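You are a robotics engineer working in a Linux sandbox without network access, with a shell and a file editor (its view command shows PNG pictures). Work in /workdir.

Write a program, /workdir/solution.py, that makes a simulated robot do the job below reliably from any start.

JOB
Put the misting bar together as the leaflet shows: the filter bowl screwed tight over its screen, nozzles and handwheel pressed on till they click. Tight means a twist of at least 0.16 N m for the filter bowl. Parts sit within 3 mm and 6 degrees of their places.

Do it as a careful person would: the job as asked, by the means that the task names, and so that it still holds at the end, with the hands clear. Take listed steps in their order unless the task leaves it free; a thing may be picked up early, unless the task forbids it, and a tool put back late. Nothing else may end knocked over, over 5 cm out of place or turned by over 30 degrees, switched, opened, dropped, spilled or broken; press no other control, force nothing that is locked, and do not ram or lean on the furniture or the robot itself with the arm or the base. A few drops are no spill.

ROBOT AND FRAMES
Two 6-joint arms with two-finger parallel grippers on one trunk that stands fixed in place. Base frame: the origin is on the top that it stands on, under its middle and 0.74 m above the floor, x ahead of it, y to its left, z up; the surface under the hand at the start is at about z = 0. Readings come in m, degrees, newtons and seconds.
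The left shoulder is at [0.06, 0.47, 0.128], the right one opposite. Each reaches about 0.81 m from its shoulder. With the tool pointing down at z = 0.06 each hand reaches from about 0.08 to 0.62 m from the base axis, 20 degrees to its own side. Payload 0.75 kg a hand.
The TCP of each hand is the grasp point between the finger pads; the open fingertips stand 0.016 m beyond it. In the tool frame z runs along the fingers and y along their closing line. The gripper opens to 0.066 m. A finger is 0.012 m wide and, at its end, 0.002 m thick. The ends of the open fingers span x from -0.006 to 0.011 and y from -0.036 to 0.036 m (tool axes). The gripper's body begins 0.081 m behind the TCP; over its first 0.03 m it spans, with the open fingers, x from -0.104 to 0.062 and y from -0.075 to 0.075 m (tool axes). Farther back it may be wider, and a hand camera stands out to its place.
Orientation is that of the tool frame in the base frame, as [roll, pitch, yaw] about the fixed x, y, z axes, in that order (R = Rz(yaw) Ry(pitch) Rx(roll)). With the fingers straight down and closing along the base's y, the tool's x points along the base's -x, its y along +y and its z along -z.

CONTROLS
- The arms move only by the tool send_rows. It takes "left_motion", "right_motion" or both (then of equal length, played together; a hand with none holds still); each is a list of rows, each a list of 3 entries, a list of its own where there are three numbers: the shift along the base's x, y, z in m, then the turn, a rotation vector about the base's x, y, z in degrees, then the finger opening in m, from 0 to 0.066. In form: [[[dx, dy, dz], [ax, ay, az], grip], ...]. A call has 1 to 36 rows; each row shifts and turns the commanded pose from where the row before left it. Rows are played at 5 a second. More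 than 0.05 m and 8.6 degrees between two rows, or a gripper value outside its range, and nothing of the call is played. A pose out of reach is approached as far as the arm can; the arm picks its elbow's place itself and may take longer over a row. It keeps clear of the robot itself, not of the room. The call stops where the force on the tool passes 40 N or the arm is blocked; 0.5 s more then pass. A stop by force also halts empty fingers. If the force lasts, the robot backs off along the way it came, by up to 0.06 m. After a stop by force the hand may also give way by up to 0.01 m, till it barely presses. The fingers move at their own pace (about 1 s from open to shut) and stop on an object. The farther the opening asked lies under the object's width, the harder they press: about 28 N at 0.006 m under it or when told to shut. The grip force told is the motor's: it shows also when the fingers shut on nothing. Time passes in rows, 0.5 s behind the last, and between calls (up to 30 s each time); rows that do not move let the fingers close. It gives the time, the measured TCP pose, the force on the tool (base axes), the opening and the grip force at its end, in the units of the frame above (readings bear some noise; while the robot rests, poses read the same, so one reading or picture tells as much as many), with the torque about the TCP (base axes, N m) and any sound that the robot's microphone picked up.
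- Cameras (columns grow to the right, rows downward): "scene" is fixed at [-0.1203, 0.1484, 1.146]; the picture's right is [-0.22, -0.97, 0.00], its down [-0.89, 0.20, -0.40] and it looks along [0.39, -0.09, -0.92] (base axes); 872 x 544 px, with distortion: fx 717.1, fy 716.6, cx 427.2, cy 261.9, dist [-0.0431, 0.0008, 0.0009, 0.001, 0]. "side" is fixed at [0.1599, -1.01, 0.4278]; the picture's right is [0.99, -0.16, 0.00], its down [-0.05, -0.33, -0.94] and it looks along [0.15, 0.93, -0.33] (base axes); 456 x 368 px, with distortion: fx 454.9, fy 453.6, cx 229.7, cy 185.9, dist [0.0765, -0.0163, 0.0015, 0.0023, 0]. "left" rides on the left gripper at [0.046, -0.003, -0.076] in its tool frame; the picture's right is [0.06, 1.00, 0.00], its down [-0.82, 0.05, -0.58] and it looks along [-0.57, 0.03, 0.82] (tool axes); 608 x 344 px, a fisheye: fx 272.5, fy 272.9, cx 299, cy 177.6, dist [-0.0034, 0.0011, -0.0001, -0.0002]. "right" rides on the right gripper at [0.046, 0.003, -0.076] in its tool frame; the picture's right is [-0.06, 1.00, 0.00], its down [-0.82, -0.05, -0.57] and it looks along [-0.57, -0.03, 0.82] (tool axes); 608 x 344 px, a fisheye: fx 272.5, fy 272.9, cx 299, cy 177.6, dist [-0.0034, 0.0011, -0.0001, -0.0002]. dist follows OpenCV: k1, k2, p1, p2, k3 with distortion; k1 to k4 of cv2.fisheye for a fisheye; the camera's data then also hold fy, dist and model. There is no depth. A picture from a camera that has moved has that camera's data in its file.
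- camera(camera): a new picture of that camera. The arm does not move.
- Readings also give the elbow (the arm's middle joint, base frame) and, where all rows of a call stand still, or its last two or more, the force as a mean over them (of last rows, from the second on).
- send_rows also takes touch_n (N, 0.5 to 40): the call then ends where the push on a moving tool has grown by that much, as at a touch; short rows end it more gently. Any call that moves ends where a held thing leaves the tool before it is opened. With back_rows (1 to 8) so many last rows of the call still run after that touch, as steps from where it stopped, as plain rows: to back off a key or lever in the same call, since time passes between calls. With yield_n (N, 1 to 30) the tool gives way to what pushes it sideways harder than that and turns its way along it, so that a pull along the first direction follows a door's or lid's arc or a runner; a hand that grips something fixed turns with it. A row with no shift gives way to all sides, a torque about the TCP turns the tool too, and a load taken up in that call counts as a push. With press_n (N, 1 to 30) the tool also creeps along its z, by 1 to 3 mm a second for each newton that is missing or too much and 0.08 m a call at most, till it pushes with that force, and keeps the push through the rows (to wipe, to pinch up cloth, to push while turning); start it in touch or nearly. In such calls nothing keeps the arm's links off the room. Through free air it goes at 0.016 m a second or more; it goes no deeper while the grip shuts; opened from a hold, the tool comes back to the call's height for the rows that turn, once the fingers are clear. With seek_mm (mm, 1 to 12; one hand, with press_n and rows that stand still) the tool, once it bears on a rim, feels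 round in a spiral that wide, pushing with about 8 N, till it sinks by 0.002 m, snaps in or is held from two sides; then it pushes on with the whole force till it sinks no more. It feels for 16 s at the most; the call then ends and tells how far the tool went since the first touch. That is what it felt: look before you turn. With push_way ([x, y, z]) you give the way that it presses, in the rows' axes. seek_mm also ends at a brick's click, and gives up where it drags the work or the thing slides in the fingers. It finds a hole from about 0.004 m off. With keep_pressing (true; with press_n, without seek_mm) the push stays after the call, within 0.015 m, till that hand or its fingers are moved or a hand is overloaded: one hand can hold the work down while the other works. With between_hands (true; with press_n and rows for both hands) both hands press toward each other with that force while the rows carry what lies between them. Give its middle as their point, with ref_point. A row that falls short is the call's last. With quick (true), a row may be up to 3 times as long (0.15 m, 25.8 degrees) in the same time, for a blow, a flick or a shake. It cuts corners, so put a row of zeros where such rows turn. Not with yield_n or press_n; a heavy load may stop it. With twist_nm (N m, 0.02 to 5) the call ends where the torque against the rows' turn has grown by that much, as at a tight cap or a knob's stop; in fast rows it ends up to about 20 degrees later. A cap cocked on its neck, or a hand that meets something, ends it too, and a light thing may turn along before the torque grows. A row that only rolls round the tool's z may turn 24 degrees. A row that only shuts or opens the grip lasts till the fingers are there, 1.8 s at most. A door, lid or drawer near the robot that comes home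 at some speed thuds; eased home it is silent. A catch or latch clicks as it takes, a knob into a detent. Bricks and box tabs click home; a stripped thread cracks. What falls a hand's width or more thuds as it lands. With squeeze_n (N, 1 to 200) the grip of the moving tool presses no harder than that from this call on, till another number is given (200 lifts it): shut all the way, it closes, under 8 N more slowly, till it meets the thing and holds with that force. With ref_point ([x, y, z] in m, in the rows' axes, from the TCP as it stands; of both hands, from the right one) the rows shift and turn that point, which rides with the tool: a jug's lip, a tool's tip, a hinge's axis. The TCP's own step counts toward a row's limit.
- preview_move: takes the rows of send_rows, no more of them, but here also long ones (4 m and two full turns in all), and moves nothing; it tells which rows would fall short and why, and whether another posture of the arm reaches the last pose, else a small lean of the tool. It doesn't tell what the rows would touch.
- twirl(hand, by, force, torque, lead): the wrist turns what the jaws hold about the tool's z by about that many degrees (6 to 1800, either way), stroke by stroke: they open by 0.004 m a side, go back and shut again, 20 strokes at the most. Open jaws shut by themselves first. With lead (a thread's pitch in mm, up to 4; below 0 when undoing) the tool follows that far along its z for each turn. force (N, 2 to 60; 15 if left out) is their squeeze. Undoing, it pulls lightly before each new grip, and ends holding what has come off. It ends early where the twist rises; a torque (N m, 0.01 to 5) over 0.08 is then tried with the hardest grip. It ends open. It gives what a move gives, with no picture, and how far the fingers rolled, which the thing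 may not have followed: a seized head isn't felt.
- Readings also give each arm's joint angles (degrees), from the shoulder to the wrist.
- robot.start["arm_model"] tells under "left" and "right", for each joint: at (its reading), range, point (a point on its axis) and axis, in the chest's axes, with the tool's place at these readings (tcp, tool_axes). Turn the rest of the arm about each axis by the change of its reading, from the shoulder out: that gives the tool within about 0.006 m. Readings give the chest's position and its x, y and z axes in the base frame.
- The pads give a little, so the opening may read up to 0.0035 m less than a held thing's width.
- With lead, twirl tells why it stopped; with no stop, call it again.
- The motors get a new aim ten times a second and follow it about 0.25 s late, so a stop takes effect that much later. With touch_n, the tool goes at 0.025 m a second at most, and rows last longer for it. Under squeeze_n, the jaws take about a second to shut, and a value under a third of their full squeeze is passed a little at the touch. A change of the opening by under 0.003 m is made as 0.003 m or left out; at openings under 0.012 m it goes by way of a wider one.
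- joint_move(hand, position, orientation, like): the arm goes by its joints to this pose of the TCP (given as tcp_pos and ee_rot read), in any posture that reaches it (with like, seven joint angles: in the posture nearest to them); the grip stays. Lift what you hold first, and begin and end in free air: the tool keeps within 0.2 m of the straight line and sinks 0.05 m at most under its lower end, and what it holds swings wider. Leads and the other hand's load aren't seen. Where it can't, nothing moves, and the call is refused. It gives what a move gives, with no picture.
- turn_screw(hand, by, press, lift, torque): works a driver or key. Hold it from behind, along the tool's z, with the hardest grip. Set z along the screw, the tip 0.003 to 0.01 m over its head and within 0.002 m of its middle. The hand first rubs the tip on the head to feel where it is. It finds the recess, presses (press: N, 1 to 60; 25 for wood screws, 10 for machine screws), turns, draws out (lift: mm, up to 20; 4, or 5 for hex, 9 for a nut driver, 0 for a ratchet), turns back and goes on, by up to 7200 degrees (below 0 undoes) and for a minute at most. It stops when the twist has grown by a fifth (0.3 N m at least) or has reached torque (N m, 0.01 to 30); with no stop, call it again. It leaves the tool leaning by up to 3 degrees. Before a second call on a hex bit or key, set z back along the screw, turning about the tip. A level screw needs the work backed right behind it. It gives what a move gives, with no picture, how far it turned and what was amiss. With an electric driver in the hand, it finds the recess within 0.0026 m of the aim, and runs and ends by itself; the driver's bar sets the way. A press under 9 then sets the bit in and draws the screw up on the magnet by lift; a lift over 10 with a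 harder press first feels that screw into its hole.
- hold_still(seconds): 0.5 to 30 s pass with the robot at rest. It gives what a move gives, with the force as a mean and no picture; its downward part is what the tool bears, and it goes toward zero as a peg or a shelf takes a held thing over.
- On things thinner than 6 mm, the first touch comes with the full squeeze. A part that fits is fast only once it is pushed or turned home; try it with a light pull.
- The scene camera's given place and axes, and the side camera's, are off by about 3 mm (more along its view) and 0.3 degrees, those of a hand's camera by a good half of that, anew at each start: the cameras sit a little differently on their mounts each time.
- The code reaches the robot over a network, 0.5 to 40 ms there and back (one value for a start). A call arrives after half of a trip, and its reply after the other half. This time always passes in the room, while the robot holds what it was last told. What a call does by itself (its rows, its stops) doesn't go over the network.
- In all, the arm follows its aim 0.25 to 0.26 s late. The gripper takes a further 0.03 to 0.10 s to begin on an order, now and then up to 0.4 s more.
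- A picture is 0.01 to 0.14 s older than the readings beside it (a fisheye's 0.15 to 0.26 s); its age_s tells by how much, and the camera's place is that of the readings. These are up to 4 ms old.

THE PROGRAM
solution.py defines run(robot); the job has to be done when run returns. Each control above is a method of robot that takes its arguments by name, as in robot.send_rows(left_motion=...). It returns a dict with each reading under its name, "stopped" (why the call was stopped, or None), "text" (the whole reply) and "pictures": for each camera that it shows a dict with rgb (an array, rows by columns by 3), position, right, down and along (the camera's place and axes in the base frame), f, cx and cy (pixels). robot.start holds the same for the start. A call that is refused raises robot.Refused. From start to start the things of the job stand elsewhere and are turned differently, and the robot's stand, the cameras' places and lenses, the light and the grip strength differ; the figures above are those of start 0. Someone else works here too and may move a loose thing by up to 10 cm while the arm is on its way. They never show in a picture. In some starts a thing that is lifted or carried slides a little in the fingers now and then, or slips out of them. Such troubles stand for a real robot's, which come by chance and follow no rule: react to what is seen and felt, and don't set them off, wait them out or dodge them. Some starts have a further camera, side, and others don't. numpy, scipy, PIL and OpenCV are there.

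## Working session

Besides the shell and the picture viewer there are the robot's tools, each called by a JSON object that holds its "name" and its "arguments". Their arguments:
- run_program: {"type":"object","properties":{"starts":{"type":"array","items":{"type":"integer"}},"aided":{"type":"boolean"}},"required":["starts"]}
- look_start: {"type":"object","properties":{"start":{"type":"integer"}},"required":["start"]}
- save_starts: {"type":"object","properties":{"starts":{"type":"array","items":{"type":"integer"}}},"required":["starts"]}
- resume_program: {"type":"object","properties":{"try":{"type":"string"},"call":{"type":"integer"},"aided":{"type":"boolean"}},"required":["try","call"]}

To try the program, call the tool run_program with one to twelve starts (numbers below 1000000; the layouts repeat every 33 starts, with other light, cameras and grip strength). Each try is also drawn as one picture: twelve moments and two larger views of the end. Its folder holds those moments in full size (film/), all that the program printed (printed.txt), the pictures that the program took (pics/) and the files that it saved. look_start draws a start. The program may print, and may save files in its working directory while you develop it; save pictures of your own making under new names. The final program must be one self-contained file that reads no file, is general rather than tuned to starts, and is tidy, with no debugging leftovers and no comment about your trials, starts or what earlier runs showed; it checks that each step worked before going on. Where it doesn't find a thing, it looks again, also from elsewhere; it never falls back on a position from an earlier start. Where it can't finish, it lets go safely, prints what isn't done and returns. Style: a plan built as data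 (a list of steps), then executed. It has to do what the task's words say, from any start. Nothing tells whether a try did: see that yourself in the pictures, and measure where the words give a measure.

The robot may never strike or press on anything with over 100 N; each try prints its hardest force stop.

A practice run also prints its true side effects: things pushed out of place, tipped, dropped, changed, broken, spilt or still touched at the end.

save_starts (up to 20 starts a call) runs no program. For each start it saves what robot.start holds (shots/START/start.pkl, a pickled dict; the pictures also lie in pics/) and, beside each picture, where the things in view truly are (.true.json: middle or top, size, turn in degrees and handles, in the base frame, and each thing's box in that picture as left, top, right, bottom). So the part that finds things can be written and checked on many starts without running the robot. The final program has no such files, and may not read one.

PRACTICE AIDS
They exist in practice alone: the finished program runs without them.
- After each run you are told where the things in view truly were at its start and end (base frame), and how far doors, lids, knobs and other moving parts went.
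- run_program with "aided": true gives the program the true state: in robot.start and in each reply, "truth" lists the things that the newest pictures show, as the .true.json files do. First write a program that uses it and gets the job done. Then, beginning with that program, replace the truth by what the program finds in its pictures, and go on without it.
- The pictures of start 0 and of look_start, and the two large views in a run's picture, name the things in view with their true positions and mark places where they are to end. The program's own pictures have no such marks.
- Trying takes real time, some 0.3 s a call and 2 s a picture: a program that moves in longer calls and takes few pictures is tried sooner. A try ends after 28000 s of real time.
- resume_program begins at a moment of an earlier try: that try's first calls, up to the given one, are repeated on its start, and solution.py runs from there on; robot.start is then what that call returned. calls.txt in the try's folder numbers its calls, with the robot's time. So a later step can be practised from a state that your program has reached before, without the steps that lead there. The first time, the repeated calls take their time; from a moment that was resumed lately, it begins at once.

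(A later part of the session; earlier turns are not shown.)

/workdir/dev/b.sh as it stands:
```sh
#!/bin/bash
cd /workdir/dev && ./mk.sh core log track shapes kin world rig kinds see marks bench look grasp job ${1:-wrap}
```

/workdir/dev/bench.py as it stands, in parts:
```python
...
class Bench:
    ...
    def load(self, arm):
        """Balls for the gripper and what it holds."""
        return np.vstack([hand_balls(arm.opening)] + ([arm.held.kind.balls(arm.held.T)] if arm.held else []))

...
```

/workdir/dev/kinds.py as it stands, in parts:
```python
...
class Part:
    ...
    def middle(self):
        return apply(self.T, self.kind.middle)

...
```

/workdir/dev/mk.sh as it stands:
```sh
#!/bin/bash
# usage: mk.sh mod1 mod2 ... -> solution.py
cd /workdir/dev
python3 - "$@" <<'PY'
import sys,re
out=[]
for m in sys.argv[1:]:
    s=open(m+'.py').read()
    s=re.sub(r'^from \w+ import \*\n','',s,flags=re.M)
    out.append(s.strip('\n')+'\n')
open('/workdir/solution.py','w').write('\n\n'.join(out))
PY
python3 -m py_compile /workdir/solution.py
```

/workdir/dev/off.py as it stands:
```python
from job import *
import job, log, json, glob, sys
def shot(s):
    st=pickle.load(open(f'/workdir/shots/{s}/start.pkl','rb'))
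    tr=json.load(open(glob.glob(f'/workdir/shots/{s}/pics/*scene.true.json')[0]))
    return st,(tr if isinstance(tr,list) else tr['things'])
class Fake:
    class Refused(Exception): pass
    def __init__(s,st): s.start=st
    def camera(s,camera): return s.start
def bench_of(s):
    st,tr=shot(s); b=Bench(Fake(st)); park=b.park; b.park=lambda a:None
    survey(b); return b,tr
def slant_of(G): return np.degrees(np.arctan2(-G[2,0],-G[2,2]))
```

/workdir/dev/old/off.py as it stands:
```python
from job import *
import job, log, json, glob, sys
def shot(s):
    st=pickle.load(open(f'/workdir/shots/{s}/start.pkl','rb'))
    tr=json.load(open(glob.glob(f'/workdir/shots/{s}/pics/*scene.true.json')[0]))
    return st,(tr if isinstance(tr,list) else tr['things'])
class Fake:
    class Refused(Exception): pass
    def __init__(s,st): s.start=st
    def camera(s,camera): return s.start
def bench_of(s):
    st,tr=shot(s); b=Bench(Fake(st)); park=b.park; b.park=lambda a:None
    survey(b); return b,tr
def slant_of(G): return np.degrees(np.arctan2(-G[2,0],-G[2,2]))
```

```bash
cd /workdir/dev && cat bench.py grasp.py wrap.py log.py drop.py
```

```text
from rig import *
from marks import *

PARKED = np.radians([0, -25, 95, 0, 80, 0])
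CLUTTER = Prism([-2000, -2000, -500], [2000, 2000, 65])
STOCK = {WHEEL: 1, SCREEN: 1, BOWL: 1, RISER: 4, NOZZLE: 4}


def pointing(heading, lean=0.0, cant=0.0):
    """The tool's axes: fingers down, leant toward the heading and canted sideways (degrees), its camera beyond."""
    return Rotation.from_euler("ZYX", [heading, -lean, cant], degrees=True).as_matrix() @ np.diag([-1.0, 1, -1])


class Bench:
    """What is known of the table and the arms, and how to move there."""

    def __init__(self, robot):
        self.robot, self.rng = robot, np.random.default_rng(0)
        self.gauge = Gauge(robot.start, {name: Chain(robot.start, name) for name in HANDS})
        self.arms = left, right = [Arm(robot, name, self.gauge) for name in HANDS]
        left.other, right.other = right, left
        self.greys = {name: table_grey(View(robot.start["pictures"][name])) for name in HANDS + ("scene",)}
        self.leaflet, self.boards, self.cups, self.cloth, self.loose, self.phantoms = None, [], [], [], [], []
        self.fitted, self.begun, self.home, self.mishaps, self.tries = {}, set(), set(), [], 0

    @property
    def floors(self):
        plate = [] if self.gauge.pipe_guess is None else [Prism([-168, -45, 0], [183, 45, 8], self.gauge.pipe())]
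        return [TABLE] + plate + [Prism([-110, -100, 0], [110, 100, 8], T) for T in self.boards]

    def floor(self, X):
        """The height of the table, board or plate under some points."""
        return 0.008 * np.any([floor.distance(X * [1, 1, 0] + UP * 0.004) < -MM for floor in self.floors], 0)

    def lying(self, kind):
        return [part for part in self.loose if part.kind is kind]

    def pipe_solids(self):
        return PIPE + [solid for part in self.fitted.values() for solid in part.kind.solids_at(part.T)]

    def things(self, but=None):
        """All that stands on the floors; but is a loose part or a seat to leave out."""
        things = FIXTURES + self.cups + [r for part in self.loose if part is not but for r in part.kind.rods(part.T)]
        if self.leaflet is not None:
            face = self.leaflet @ at(-101) @ pose(turn([0, np.pi / 6, 0]))
            things += [Prism([0, -213, 0], [170, 213, 312], face)]
        if self.gauge.pipe_guess is not None:
            T = self.gauge.pipe()
            things += [Prism([-182, -17, 0], [180, 17, 46], T), rod(16, 0, 55, T @ at(STEM)), rod(9, 0, 80, T @ at(STEM)),
                       rod(23, 0, 68, T @ at(HEAD))] + [rod(11, 0, 71, T @ at(x)) for x in SOCKETS]
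            things += [r for seat, part in self.fitted.items() if seat is not but for r in part.kind.rods(T @ part.T)]
        return things

    def obstacles(self, arm, but=None, parked=False):
        """The things and the other arm, as it stands or else parked."""
        other = arm.other
        balls = hand_balls(0)[:16] if parked or np.abs(other.goal - PARKED).max() < 0.2 else self.load(other)
        limbs = arm_balls(other.chain, PARKED if parked else other.q, balls)[0]
        return self.things(but) + [rod(r, -r, r, at(x, y, z)) for x, y, z, r in limbs / MM] + stand(other.chain)

    def load(self, arm):
        """Balls for the gripper and what it holds."""
        return np.vstack([hand_balls(arm.opening)] + ([arm.held.kind.balls(arm.held.T)] if arm.held else []))

    def room(self, arm, Q, balls, obstacles):
        """The arm's clearance in each posture, with these balls on its tool."""
        body = arm_balls(arm.chain, Q, balls)
        own = np.linalg.norm(body[:, 13:29, None, :3] - body[:, None, :9, :3], axis=3) - body[:, 13:29, None, 3] - 0.03
        return np.minimum.reduce([clearance(body, obstacles), clearance(body[:, 9:], stand(arm.chain), 0.04) - 6 * MM,
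                                  own.min((1, 2))])

    def travel(self, arm, goal):
        """Go to a posture through free air."""
        balls, obstacles = self.load(arm), self.obstacles(arm) + self.floors
        ends = np.array([arm.goal, goal])
        lists = (obstacles, [CLUTTER])
        at_ends = [self.room(arm, ends, balls, things) for things in lists]

        def is_free(a, b):
            Q = np.linspace(a, b, 3 + int(np.abs(b - a).max() / 0.03))
            away = np.linalg.norm((Q[:, None] - ends) * [1, 1, 1, 0.5, 0.5, 0.25], axis=2)
            return all((self.room(arm, Q, balls, things) >= np.minimum(0.02, (room + 0.06 * away).min(1) - slack)).all()
                       for things, room, slack in zip(lists, at_ends, (MM, 0.01)))

        path = ends if is_free(*ends) else None
        for _ in range(3 if path is None else 0):
            lifts = [shifted(T, UP * h) for T in arm.chain.forward(ends)[2] for h in (0.03, 0.07, 0.12, 0.18)]
            Q = np.vstack([arm.chain.inverse(lifts)[0], PARKED])
            pairs = self.rng.integers(len(Q), size=(2, 50))
            Q = np.vstack([Q, np.where(self.rng.random((50, 6)) < 0.5, Q[pairs[0]], Q[pairs[1]])])
            Q = Q[(arm.chain.room(Q) > 0) & (self.room(arm, Q, balls, obstacles) > 0.01)]
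            path = route(*ends, Q, is_free)
            if path is not None:
                break
        if path is None:
            raise Trouble("there is no free way for the %s arm" % arm.name)
        for i, q in enumerate(path):
            if i:
                arm.swing(q, rest=2 * (i == len(path) - 1 or not arm.aim_known))
            if not arm.aim_known and self.room(arm, arm.q, balls, obstacles)[0] > 0.015:
                arm.regain_aim()

    def lifted(self, arm, T, least=0.0):
        """The tool's pose raised, by at least so much, till it is in free air or nothing more is gained."""
        heights, balls = np.arange(0, 0.145, 0.01), self.load(arm)
        ups = np.array([shifted(T, UP * h) for h in heights])
        Q, slack = arm.chain.inverse(ups)
        room = self.room(arm, Q, balls, self.obstacles(arm) + self.floors)
        worth = (np.minimum(room, 0.02) + 0.3 * np.minimum(clearance(carried(ups, balls), [CLUTTER]), 0.02)
                 + np.minimum(heights - least, 0) - 0.01 * heights)
        reached = (np.minimum.accumulate(slack) > min(slack[0], 0) - 0.02) & (np.abs(Q - Q[0]).max(1) < 1.2)
        return ups[np.where(reached, worth, -np.inf).argmax()]

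    def rise(self, arm, least=0.0):
        T = self.lifted(arm, arm.target, least)
        if T[2, 3] > arm.target[2, 3] + MM:
            arm.slide(T)
        self.spread(arm)

    def reach(self, arm, T):
        """Bring the tool to a pose: up, across and down, with the other arm out of the way unless it holds a part."""
        if not arm.other.held:
            self.park(arm.other)
        self.rise(arm)
        above = self.lifted(arm, T)
        self.travel(arm, arm.chain.inverse(above)[0][0])
        if above[2, 3] > T[2, 3] + MM:
            arm.slide(T)

    def spread(self, arm):
        """Open empty fingers wide, once they have room."""
        if not arm.held and arm.grip < arm.WIDEST:
            if self.room(arm, arm.q, hand_balls(arm.WIDEST), self.obstacles(arm) + self.floors)[0] > 3 * MM:
                arm.fingers_to(arm.WIDEST)

    def park(self, arm):
        if np.abs(arm.goal - PARKED).max() > 0.15:
            self.rise(arm)
            self.travel(arm, PARKED)

    def viewpoint(self, arm, point, distance, twist=0, lean=0, cant=0):
        """A free pose of the tool, as near as may be to this twist, lean and cant, that has the point well in view."""
        way = point - arm.chain.shoulder
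        heading = np.degrees(np.arctan2(way[1], way[0]))
        tries = np.array([(a, b, c, d) for a in (0, -25, 25, -50, 50, -90, 90) for b in (0, -15, 15, 30, 45)
                          for c in (0, -20, 20) for d in (0, 0.04, 0.09)])
        axes = [pointing(heading + twist + a, lean + b, cant + c) for a, b, c, _ in tries]
        T = np.array([pose(R, point - R @ [0.012, 0, distance + more]) for R, more in zip(axes, tries[:, 3])])
        Q, slack = arm.chain.inverse(T)
        room = self.room(arm, Q, self.load(arm), self.obstacles(arm, parked=True) + self.floors + [CLUTTER])
        cost = np.abs(tries) @ [0.005, 0.015, 0.015, 12] - 10 * room
        cost[(slack < 0.05) | (room < 0.012) | (np.abs(Q[:, 3]) > 2.4)] = np.inf
        return T[cost.argmin()] if np.isfinite(cost.min()) else None

    def nearest_arms(self, point):
        return sorted(self.arms, key=lambda arm: np.linalg.norm(point - arm.chain.shoulder))

    def mishaps_near(self, point):
        """The tool's poses of grasps that failed near a point."""
        return [T for T in self.mishaps if np.linalg.norm(point - T[:3, 3]) < 0.03]

    def forget(self, seat):
        self.fitted.pop(seat, None)
        self.home.discard(seat)
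from look import *

SPINS = np.array([about_z(a) for a in np.radians(np.arange(0, 360, 10))])
SLANTS = sorted({side * slant for slant in (0, 15, 30, 45, 60, 75, 90, 110, 130, 150) for side in (-1, 1)} | {180}, key=abs)
DETOUR = 3.0
Grasp = namedtuple("Grasp", "cost arm grip G opening")


def hold(grip, slant, aside=3):
    """The tool's pose in a part's frame; slant is the angle (degrees) of the fingers from the part's axis."""
    a = np.radians(slant)
    R = np.array([[-np.cos(a), 0, np.sin(a)], [0, 1, 0], [-np.sin(a), 0, -np.cos(a)]])
    if grip.by_ends:
        R = R @ turn(UP * np.pi / 2)
    return pose(R, (UP * grip.height - R @ [aside, 0, grip.depth]) * MM)


def backed(T, distance):
    return T @ pose(p=[0, 0, -distance])


def stand_off(kind, G):
    """How far the tool has to draw back from the pose G on a part to be clear of it and see it."""
    return 0.045 + max((np.array([0, kind.length]) - G[2, 3]) * -G[2, 2]) + 0.5 * kind.radius * abs(G[2, 0])


def let_go_width(grip):
    return min(Arm.WIDEST, (grip.width + 10) * MM)


def rate_poses(bench, arm, ways, balls, obstacles):
    """A cost for each tool pose, given the poses on its way in (ways[0] are the poses themselves); infinite where the
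    arm cannot go. Room, level jaws and easy joints count for a pose."""
    ways = np.array(ways)
    Q, slack = arm.chain.inverse(ways)
    Q, slack = Q.reshape(len(ways), -1, 6), slack.reshape(len(ways), -1).min(0)
    cost = np.full(len(slack), np.inf)
    k = np.flatnonzero((slack > 0.04) & (np.abs(Q[..., 3]).max(0) < 2.75) & (np.ptp(Q, axis=0).max(1) < 0.7))
    if len(k):
        graze = 0.5 - clearance(carried(ways[0, k], balls), bench.floors, 0.5 * MM) / MM
        k = k[graze < 3]
        cost[k] = graze[graze < 3]
    if len(k):
        room = bench.room(arm, Q[:, k].reshape(-1, 6), balls, obstacles).reshape(len(ways), -1).min(0)
        soft = np.maximum(clearance(carried(ways[0, k], balls), bench.cloth), -0.01)
        strain = 0.15 * Q[0, k, 3] ** 2 + 0.04 * Q[0, k, 5] ** 2 + 0.4 * np.exp(-slack[k] / 0.15)
        risk = 2.5 * np.exp(-np.maximum(room, 0) / 0.005) + np.exp(-soft / 0.01) + 8 * ways[0, k, 2, 1] ** 2
        cost[k] += np.where(room > 0, risk + strain, np.inf)
    return cost


def rate_seating(bench, arm, seat, grip, G):
    """The cost of bringing a part, held at G, to its seat for each of the spins."""
    T = bench.gauge.pipe() @ seat.T @ SPINS @ G
    ways = [T, shifted(T, UP * seat.entry), shifted(T, UP * seat.hover), backed(T, 0.025), backed(T, 0.05)]
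    cost = rate_poses(bench, arm, ways, hand_balls(let_go_width(grip)), bench.obstacles(arm, seat, parked=True))
    return cost + 0.8 * (1 + G[2, 2]) + 0.3 * (G[2, 0] < -0.1)


def best_grasp(bench, part, seat):
    """The grasp of a loose part that is best for taking it and then seating it, if need be after a regrasp; or None."""
    best, kind = Grasp(np.inf, None, None, None, None), part.kind
    for arm in bench.nearest_arms(part.middle):
        obstacles = bench.obstacles(arm, part, parked=True)
        for grip, slant in [(g, s) for g in kind.grips for s in SLANTS if g.slants[0] <= abs(s) <= g.slants[1]]:
            G = hold(grip, slant)
            onward = min(rate_seating(bench, arm, seat, grip, G).min(), DETOUR + 0.2 * abs(G[2, 2])) + 1.5 * grip.by_ends
            for play, short, penalty in ((18, 0, 0), (9, 0, 0.5), (14, 2.5, 0.8), (7, 2.5, 1.4)):
                if onward + penalty < best.cost:
                    T, opening = part.T @ SPINS @ backed(G, short * MM), min((grip.width + play) * MM, Arm.WIDEST)
                    ways = [T, shifted(T, UP * 0.03)] + [backed(T, k * stand_off(kind, G)) for k in (0.3, 0.6, 1)]
                    cost = rate_poses(bench, arm, ways, hand_balls(opening), obstacles) + onward + penalty
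                    for failed in bench.mishaps_near(part.middle):
                        cost += 2.5 * np.exp(3 * ((T[:, :3, :3] * failed[:3, :3]).sum((1, 2)) - 3))
                    if cost.min() < best.cost:
                        best = Grasp(cost.min(), arm, grip, inv(part.T) @ T[cost.argmin()], opening)
    return best if best.arm else None


def open_spots(bench, spots, but=None):
    """How much room there is round each of some points of the table."""
    things = bench.things(but) + bench.floors[1:] + bench.cloth + [thing for arm in bench.arms for thing in stand(arm.chain)]
    return clearance(np.c_[spots + UP * 0.02, np.zeros(len(spots))][:, None], things, 0.1)


def best_pinch(bench, part):
    """An arm, its pose and its opening to pinch a part from any side, and the way to an opener place."""
    foot, opening = part.middle * [1, 1, 0], min(2 * part.kind.reach + 6 * MM, Arm.WIDEST)
    ways = np.vstack([SPINS[::3, :3, 0] * length for length in (0.04, 0.07)])
    worth = open_spots(bench, foot + ways, part) - 0.2 * np.linalg.norm(foot + ways - [0.3, 0, 0], axis=1)
    ways[:, 2] = bench.floor(foot + ways) - bench.floor(foot[None])
    grips = np.vstack([SPINS[::2] @ hold(Grip(0, 0, ()), slant) for slant in SLANTS if abs(slant) <= 45])
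    shifts = np.array([part.T[:3, 2] * along + UP * up for along in (0, -8, 8) for up in (-3, 0, 4)]) * MM
    T, options = np.vstack([shifted(grips, part.middle + shift) for shift in shifts]), []
    unsure = np.repeat(150 * np.linalg.norm(shifts + UP * 3 * MM, axis=1), len(grips))
    for arm in bench.arms:
        obstacles = bench.obstacles(arm, part, parked=True)
        for i in np.argsort(-worth)[:4]:
            poses = [T, backed(T, 0.025), backed(T, 0.05), shifted(T, UP * 0.012 + ways[i] / 2), shifted(T, ways[i])]
            cost = rate_poses(bench, arm, poses, hand_balls(opening), obstacles) + unsure - 30 * worth[i]
            options.append((cost.min(), arm, T[cost.argmin()], ways[i], opening))
    cost, *pinch = min(options, key=lambda option: option[0])
    if not np.isfinite(cost):
        raise Trouble("the %s cannot be reached" % part.kind.name)
    return pinch


def best_rest(bench, arm, owner):
    """The pose in which to set the held part down so that the owner can easily take it: in the open, standing or
    lying with its top toward the owner; failing that, leaning low."""
    part = arm.held
    spots = np.array([(x, y, 0.0) for x in np.arange(0.02, 0.56, 0.02) for y in np.arange(-0.4, 0.41, 0.02)])
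    room = open_spots(bench, spots)
    far = [np.linalg.norm(spots - a.chain.shoulder * [1, 1, 0], axis=1) for a in (owner, arm)]
    worth = room - 0.3 * np.abs(far[0] - 0.42) - 0.6 * np.maximum(far[1] - 0.48, 0) + 0.01 * bench.rng.random(len(spots))
    poses, extra = [], []
    for i in np.argsort(-worth)[:24:2]:
        toward = unit((owner.chain.shoulder - spots[i]) * [1, 1, 0])
        for T in part.kind.rests + part.kind.resting(60) + part.kind.resting(45):
            stands, lies = T[2, 2] > 0.9 and part.kind is not RISER, abs(T[2, 2]) < 0.1
            if stands or -0.1 < T[2, 2] < 0.9 and T[:3, 2] @ toward > 0.3:
                spins = SPINS if stands else SPINS[::3]
                unrest = -1 if stands else 1.5 * (1 - T[:3, 2] @ toward) + (0 if lies else 6 + 4 * T[2, 2])
                poses += list(shifted(T, spots[i]) @ spins)
                extra += [unrest - 30 * worth[i]] * len(spins)
    T = np.array(poses) @ inv(part.T)
    ways = [T, shifted(T, UP * 0.04), backed(T, 0.05)]
    cost = rate_poses(bench, arm, ways, hand_balls(let_go_width(part.grip)), bench.obstacles(arm, parked=True)) + extra
    if not np.isfinite(cost.min()):
        raise Trouble("there is no place to set the %s down" % part.kind.name)
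    return poses[cost.argmin()]


def best_meeting(bench, giver):
    """Where the giver best holds out its part, top first, and the other arm's grasp of it there."""
    part, taker, options = giver.held, giver.other, []
    grip, toward = part.kind.grips[0], np.sign(taker.chain.shoulder[1])
    for x, z, rise in [(x, z, rise) for x in (0.24, 0.32) for z in (0.26, 0.32) for rise in (0, 20)]:
        P = pose(turn([-toward * np.radians(90 - rise), 0, 0]), [x, 0, z])
        costs = []
        for arm, G in ((giver, inv(part.T)), (taker, hold(grip, 0))):
            T = P @ SPINS @ G
            costs.append(rate_poses(bench, arm, [T, backed(T, 0.06)], hand_balls(Arm.WIDEST), bench.things()))
        spins = [SPINS[cost.argmin()] for cost in costs]
        options.append((P @ spins[0], Grasp(sum(cost.min() for cost in costs), taker, grip,
                                            inv(spins[0]) @ spins[1] @ hold(grip, 0), Arm.WIDEST)))
    P, grasp = min(options, key=lambda option: option[1].cost)
    if not np.isfinite(grasp.cost):
        raise Trouble("the hands cannot meet")
    return P, grasp
_run=run
def run(robot):
    try: _run(robot)
    except Exception: say(traceback.format_exc()); print(traceback.format_exc()[-600:])
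    say('END real %d s'%(time.time()-T0)); dump()
from core import *
import pickle, traceback, time, os
np.set_printoptions(linewidth=200,suppress=True,precision=2)
OUT=None; TRACE=[]; LOG=[]; T0=time.time(); NOW=[0]; TRUTH=[[]]
def say(*a):
    global OUT
    if OUT is None: OUT=open('out.txt','w')
    print('%4d'%NOW[0],*[round(float(x),2) if isinstance(x,(float,np.floating)) else x for x in a],file=OUT,flush=True)
def said(arm):
    r=arm.reply; NOW[0]=r['time_s']
    for l in r['text'].split('\n'):
        if l.startswith('heard') or 'short' in l or 'clear' in l: say('   ',l[:250])
def mm(v): return v*np.repeat([57.3,1000],3)
def st(arm,tag=''):
    r=arm.reply; n=arm.name
    say('   ',tag,'miss',arm.miss([0,0,.012])*1000,'F',np.array(r.get(n+'_mean force',r[n+'_ft_force'])),'open %.1f'%(arm.opening*1000),r[n+'_grasp_force'])
def keep(tag,view,b,*things):
    LOG.append(dict(tag=tag,t=NOW[0],name=view.name,pic=dict(rgb=cv2.imencode('.png',view.rgb)[1],f=view.f[0],fy=view.f[1],cx=view.c[0],cy=view.c[1],dist=view.dist[:5],model='fisheye' if view.fisheye else '',right=view.given[:3,0],down=view.given[:3,1],along=view.given[:3,2],position=view.given[:3,3]),
        cam=b.gauge.camera(view),mount=b.gauge.mount(view.name) if view.name!='scene' else None,pipe=None if b.gauge.pipe_guess is None else b.gauge.pipe(),opening={a.name:a.opening for a in b.arms},free=cv2.imencode('.png',view.free.astype('uint8'))[1],grey=b.greys[view.name],
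        boards=list(b.boards),things=[(k.name,T.copy()) for k,T in things]))
    return '#%d'%(len(LOG)-1)
def dump(): pickle.dump(LOG,open('log.pkl','wb'))
def where(part): return '%s %s tilt %.0f head %.0f sc %.2f'%(part.kind.name[-6:],(part.middle*1000).round(1),np.degrees(np.arccos(np.clip(part.T[2,2],-1,1))),np.degrees(np.arctan2(part.T[1,2],part.T[0,2])),part.score)
_travel=Bench.travel
_done=set()
def travel(self,arm,goal):
    if arm.held and arm.held.kind.name not in _done:
        _done.add(arm.held.kind.name)
        rng=np.random.default_rng(int(abs(self.robot.start['right_tcp_pos'][0])*1e4)+len(_done))
        T=arm.target; way=self.gauge.pipe()[:3,3]-T[:3,3]; way[2]=0
        for f in (rng.random()*0.6,0.1,0):
            T2=shifted(T,way*f+UP*0.03*rng.random())
            q,sl=arm.chain.inverse(T2)
            if sl[0]>0 and self.room(arm,q,self.load(arm),self.obstacles(arm)+self.floors)[0]>0.01: _travel(self,arm,q[0]); break
        say('DROP',arm.held.kind.name,arm.tool[:3,3])
        arm.grip=min(.066,arm.opening+0.012)
        arm.slide(shifted(arm.target,unit(way)*0.012+UP*0.005),step=0.005); arm.fingers_to(0)
        raise Trouble('test drop')
    _travel(self,arm,goal)
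Bench.travel=travel
```

```bash
cd /workdir/dev && export OMP_NUM_THREADS=1 OPENBLAS_NUM_THREADS=1 && cat > t_surv.py <<'EOF'
from off import *
import time
for s in map(int,sys.argv[1:]):
    t=time.time()
    try: b,tr=bench_of(s)
    except Trouble as e: print(s,'TROUBLE',e); continue
    out=[]
    for p in b.loose:
        d=[(np.linalg.norm(np.array(x.get('middle',x.get('top')))[:2]-p.middle[:2]),x['name']) for x in tr]
        dd,n=min(d)
        if dd>0.008: out.append('%s?%s %.0f sc%.2f'%(p.kind.name,n,dd*1000,p.score))
    print(s,'boards',[(T[:2,3]*1000).round() for T in b.boards],'n',len(b.loose),'minsc %.2f'%min(p.score for p in b.loose),out,'%.0fs'%(time.time()-t),flush=True)
EOF
python3 -c "
import json,glob
tr=json.load(open(glob.glob('/workdir/shots/18/pics/*scene.true.json')[0]))
print(tr if not isinstance(tr,list) else tr[:3])
" | cut -c1-900
(python3 t_surv.py 0 1 4 10 18 19 > o0.txt 2>&1 &  python3 t_surv.py 27 30 15 32 7 3 > o1.txt 2>&1; wait); cat o0.txt o1.txt
```

```text
{'time_s': 0.0, 'things': [{'name': 'misting pipe', 'centre': [0.302, -0.032, 0.04], 'size': [0.365, 0.09, 0.08], 'yaw': -88.0, 'tilt': 0, 'foot_top_z': [0.0, 0.08], 'box': [373, 196, 519, 329]}, {'name': 'black riser', 'centre': [0.435, -0.287, 0.053], 'size': [0.017, 0.017, 0.09], 'yaw': -90.0, 'tilt': 0, 'foot_top_z': [0.008, 0.098], 'box': [312, 219, 324, 232]}, {'name': 'black riser', 'centre': [0.435, -0.339, 0.053], 'size': [0.017, 0.017, 0.09], 'yaw': -90.0, 'tilt': 0, 'foot_top_z': [0.008, 0.098], 'box': [294, 202, 307, 216]}, {'name': 'black riser', 'centre': [0.435, -0.391, 0.053], 'size': [0.017, 0.017, 0.09], 'yaw': -90.0, 'tilt': 0, 'foot_top_z': [0.008, 0.098], 'box': [276, 186, 291, 201]}, {'name': 'black riser', 'centre': [0.435, -0.443, 0.053], 'size': [0.017,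 0.017, 0.09], 'yaw': -90.0, 'tilt': 0, 'foot_top_z': [0.008, 0.098], 'box': [259, 170, 275, 185]}, {'name': 'fi
Traceback (most recent call last):
  File "/workdir/dev/t_surv.py", line 9, in <module>
    d=[(np.linalg.norm(np.array(x.get('middle',x.get('top')))[:2]-p.middle[:2]),x['name']) for x in tr]
                       ~~~~~~~~~~~~~~~~~~~~~~~~~~~~~~~~~~~~~~^^^^
IndexError: too many indices for array: array is 0-dimensional, but 1 were indexed
Traceback (most recent call last):
  File "/workdir/dev/t_surv.py", line 9, in <module>
    d=[(np.linalg.norm(np.array(x.get('middle',x.get('top')))[:2]-p.middle[:2]),x['name']) for x in tr]
                       ~~~~~~~~~~~~~~~~~~~~~~~~~~~~~~~~~~~~~~^^^^
IndexError: too many indices for array: array is 0-dimensional, but 1 were indexed
```

```bash
cd /workdir/dev && export OMP_NUM_THREADS=1 OPENBLAS_NUM_THREADS=1 && sed -i "s/x.get('middle',x.get('top'))/x.get('centre',[9,9,9])/" t_surv.py
(python3 t_surv.py 0 1 4 10 18 19 2 5 6 8 9 11 12 13 14 16 17 > o0.txt 2>&1 &  python3 t_surv.py 27 30 15 32 7 3 20 21 22 23 24 25 26 28 29 31 > o1.txt 2>&1; wait); cat o0.txt o1.txt
```

```text
0 boards [array([ 389., -324.]), array([393., 320.])] n 10 minsc 0.80 ['riser?black riser 9 sc0.92', 'riser?black riser 9 sc0.91', 'riser?black riser 8 sc0.91', 'riser?black riser 8 sc0.91', 'handwheel?red handwheel 8 sc0.87', 'filter bowl?filter bowl 9 sc0.81', 'filter screen?filter screen 9 sc0.80', 'nozzle?orange mist nozzle 9 sc0.80'] 9s
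1 boards [array([316., 319.]), array([ 345., -319.])] n 9 minsc 0.66 ['nozzle?orange mist nozzle 9 sc0.74'] 11s
4 boards [array([ 364., -315.]), array([311., 341.])] n 11 minsc 0.73 [] 13s
10 boards [array([388., 332.])] n 7 minsc 0.57 ['riser?seed cloth 39 sc0.57'] 8s
18 boards [array([ 387., -366.]), array([389., 277.])] n 10 minsc 0.53 [] 14s
19 boards [array([379., 335.]), array([ 390., -313.])] n 11 minsc 0.72 ['nozzle?orange mist nozzle 9 sc0.77'] 10s
2 boards [array([326., 338.]), array([ 350., -326.])] n 11 minsc 0.79 [] 14s
5 boards [array([ 342., -312.]), array([313., 336.])] n 10 minsc 0.56 [] 10s
6 boards [array([ 340., -310.]), array([341., 336.])] n 11 minsc 0.68 [] 10s
Traceback (most recent call last):
  File "/workdir/dev/t_surv.py", line 5, in <module>
    try: b,tr=bench_of(s)
              ~~~~~~~~^^^
  File "/workdir/dev/off.py", line 13, in bench_of
    survey(b); return b,tr
    ~~~~~~^^^
  File "/workdir/dev/look.py", line 159, in survey
    view = overview(bench)
  File "/workdir/dev/look.py", line 145, in overview
    if not any(find_pipe(bench, other) for other in sweep(bench, view)):
           ~~~^^^^^^^^^^^^^^^^^^^^^^^^^^^^^^^^^^^^^^^^^^^^^^^^^^^^^^^^^
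  File "/workdir/dev/look.py", line 145, in <genexpr>
    if not any(find_pipe(bench, other) for other in sweep(bench, view)):
                                                    ~~~~~^^^^^^^^^^^^^
  File "/workdir/dev/look.py", line 172, in sweep
    view = look_at(bench, [arm for arm in bench.nearest_arms(point) if not arm.held], point, 0.2)
  File "/workdir/dev/look.py", line 44, in look_at
    bench.reach(arm, T)
    ~~~~~~~~~~~^^^^^^^^
  File "/workdir/dev/bench.py", line 126, in reach
    self.travel(arm, arm.chain.inverse(above)[0][0])
    ~~~~~~~~~~~^^^^^^^^^^^^^^^^^^^^^^^^^^^^^^^^^^^^^
  File "/workdir/dev/bench.py", line 101, in travel
    arm.regain_aim()
    ~~~~~~~~~~~~~~^^
  File "/workdir/dev/rig.py", line 124, in regain_aim
    self.note(self.robot.joint_move(
              ^^^^^^^^^^^^^^^^^^^^^
AttributeError: 'Fake' object has no attribute 'joint_move'
27 boards [array([387., 278.]), array([ 389., -367.])] n 11 minsc 0.59 [] 12s
30 boards [array([ 389., -360.]), array([360., 286.])] n 11 minsc 0.68 [] 11s
15 boards [array([336., 329.]), array([ 340., -317.])] n 11 minsc 0.53 [] 17s
32 boards [array([323., 333.]), array([ 340., -315.])] n 11 minsc 0.52 [] 14s
7 boards [array([ 342., -315.]), array([338., 338.])] n 11 minsc 0.70 [] 14s
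3 boards [array([ 341., -313.]), array([326., 335.])] n 11 minsc 0.58 [] 9s
20 boards [array([322., 333.]), array([ 336., -314.])] n 10 minsc 0.50 [] 8s
21 boards [array([347., 333.]), array([ 346., -313.])] n 11 minsc 0.62 [] 10s
22 boards [array([329., 334.]), array([ 347., -311.])] n 11 minsc 0.60 ['handwheel?red handwheel 12 sc0.89', 'nozzle?orange mist nozzle 10 sc0.86', 'nozzle?orange mist nozzle 10 sc0.84', 'riser?black riser 8 sc0.80', 'riser?black riser 9 sc0.79', 'filter bowl?filter bowl 10 sc0.77', 'riser?black riser 8 sc0.77', 'riser?black riser 9 sc0.76', 'nozzle?orange mist nozzle 9 sc0.75', 'filter screen?filter screen 11 sc0.74'] 9s
23 boards [array([339., 333.]), array([ 337., -312.])] n 10 minsc 0.67 [] 10s
24 boards [array([ 334., -307.]), array([324., 347.])] n 10 minsc 0.53 ['riser?black riser 9 sc0.94', 'riser?black riser 9 sc0.91', 'riser?black riser 9 sc0.90', 'handwheel?red handwheel 11 sc0.88', 'nozzle?orange mist nozzle 10 sc0.84', 'riser?black riser 9 sc0.81', 'nozzle?orange mist nozzle 10 sc0.79', 'filter bowl?filter bowl 10 sc0.71', 'nozzle?orange mist nozzle 14 sc0.58', 'nozzle?orange mist nozzle 12 sc0.53'] 14s
25 boards [array([310., 328.]), array([ 366., -325.])] n 11 minsc 0.72 [] 16s
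26 boards [array([338., 335.]), array([ 346., -314.])] n 10 minsc 0.77 [] 14s
28 boards [array([ 342., -308.]), array([299., 344.])] n 7 minsc 0.75 ['nozzle?orange mist nozzle 9 sc0.90'] 15s
29 boards [array([ 336., -317.]), array([313., 334.])] n 11 minsc 0.73 [] 10s
31 boards [array([342., 330.]), array([ 340., -316.])] n 10 minsc 0.74 [] 8s
```

```bash
cd /workdir/dev && ./b.sh && cat tri.sh
```

```text
#!/bin/bash
for d in ../runs/$1_*; do echo "== $d snaps $(grep -c 'heard: snap' $d/out.txt) $(grep -h 'heard' $d/out.txt | grep -v 'heard: snap$' | cut -c1-40 | tr -s ' ' | tr '\n' ';')"; grep -h "TROUBLE\|SLID\|LOST\|short\|draw out\|lift 3\|Traceback" $d/out.txt | cut -c1-130; done
```

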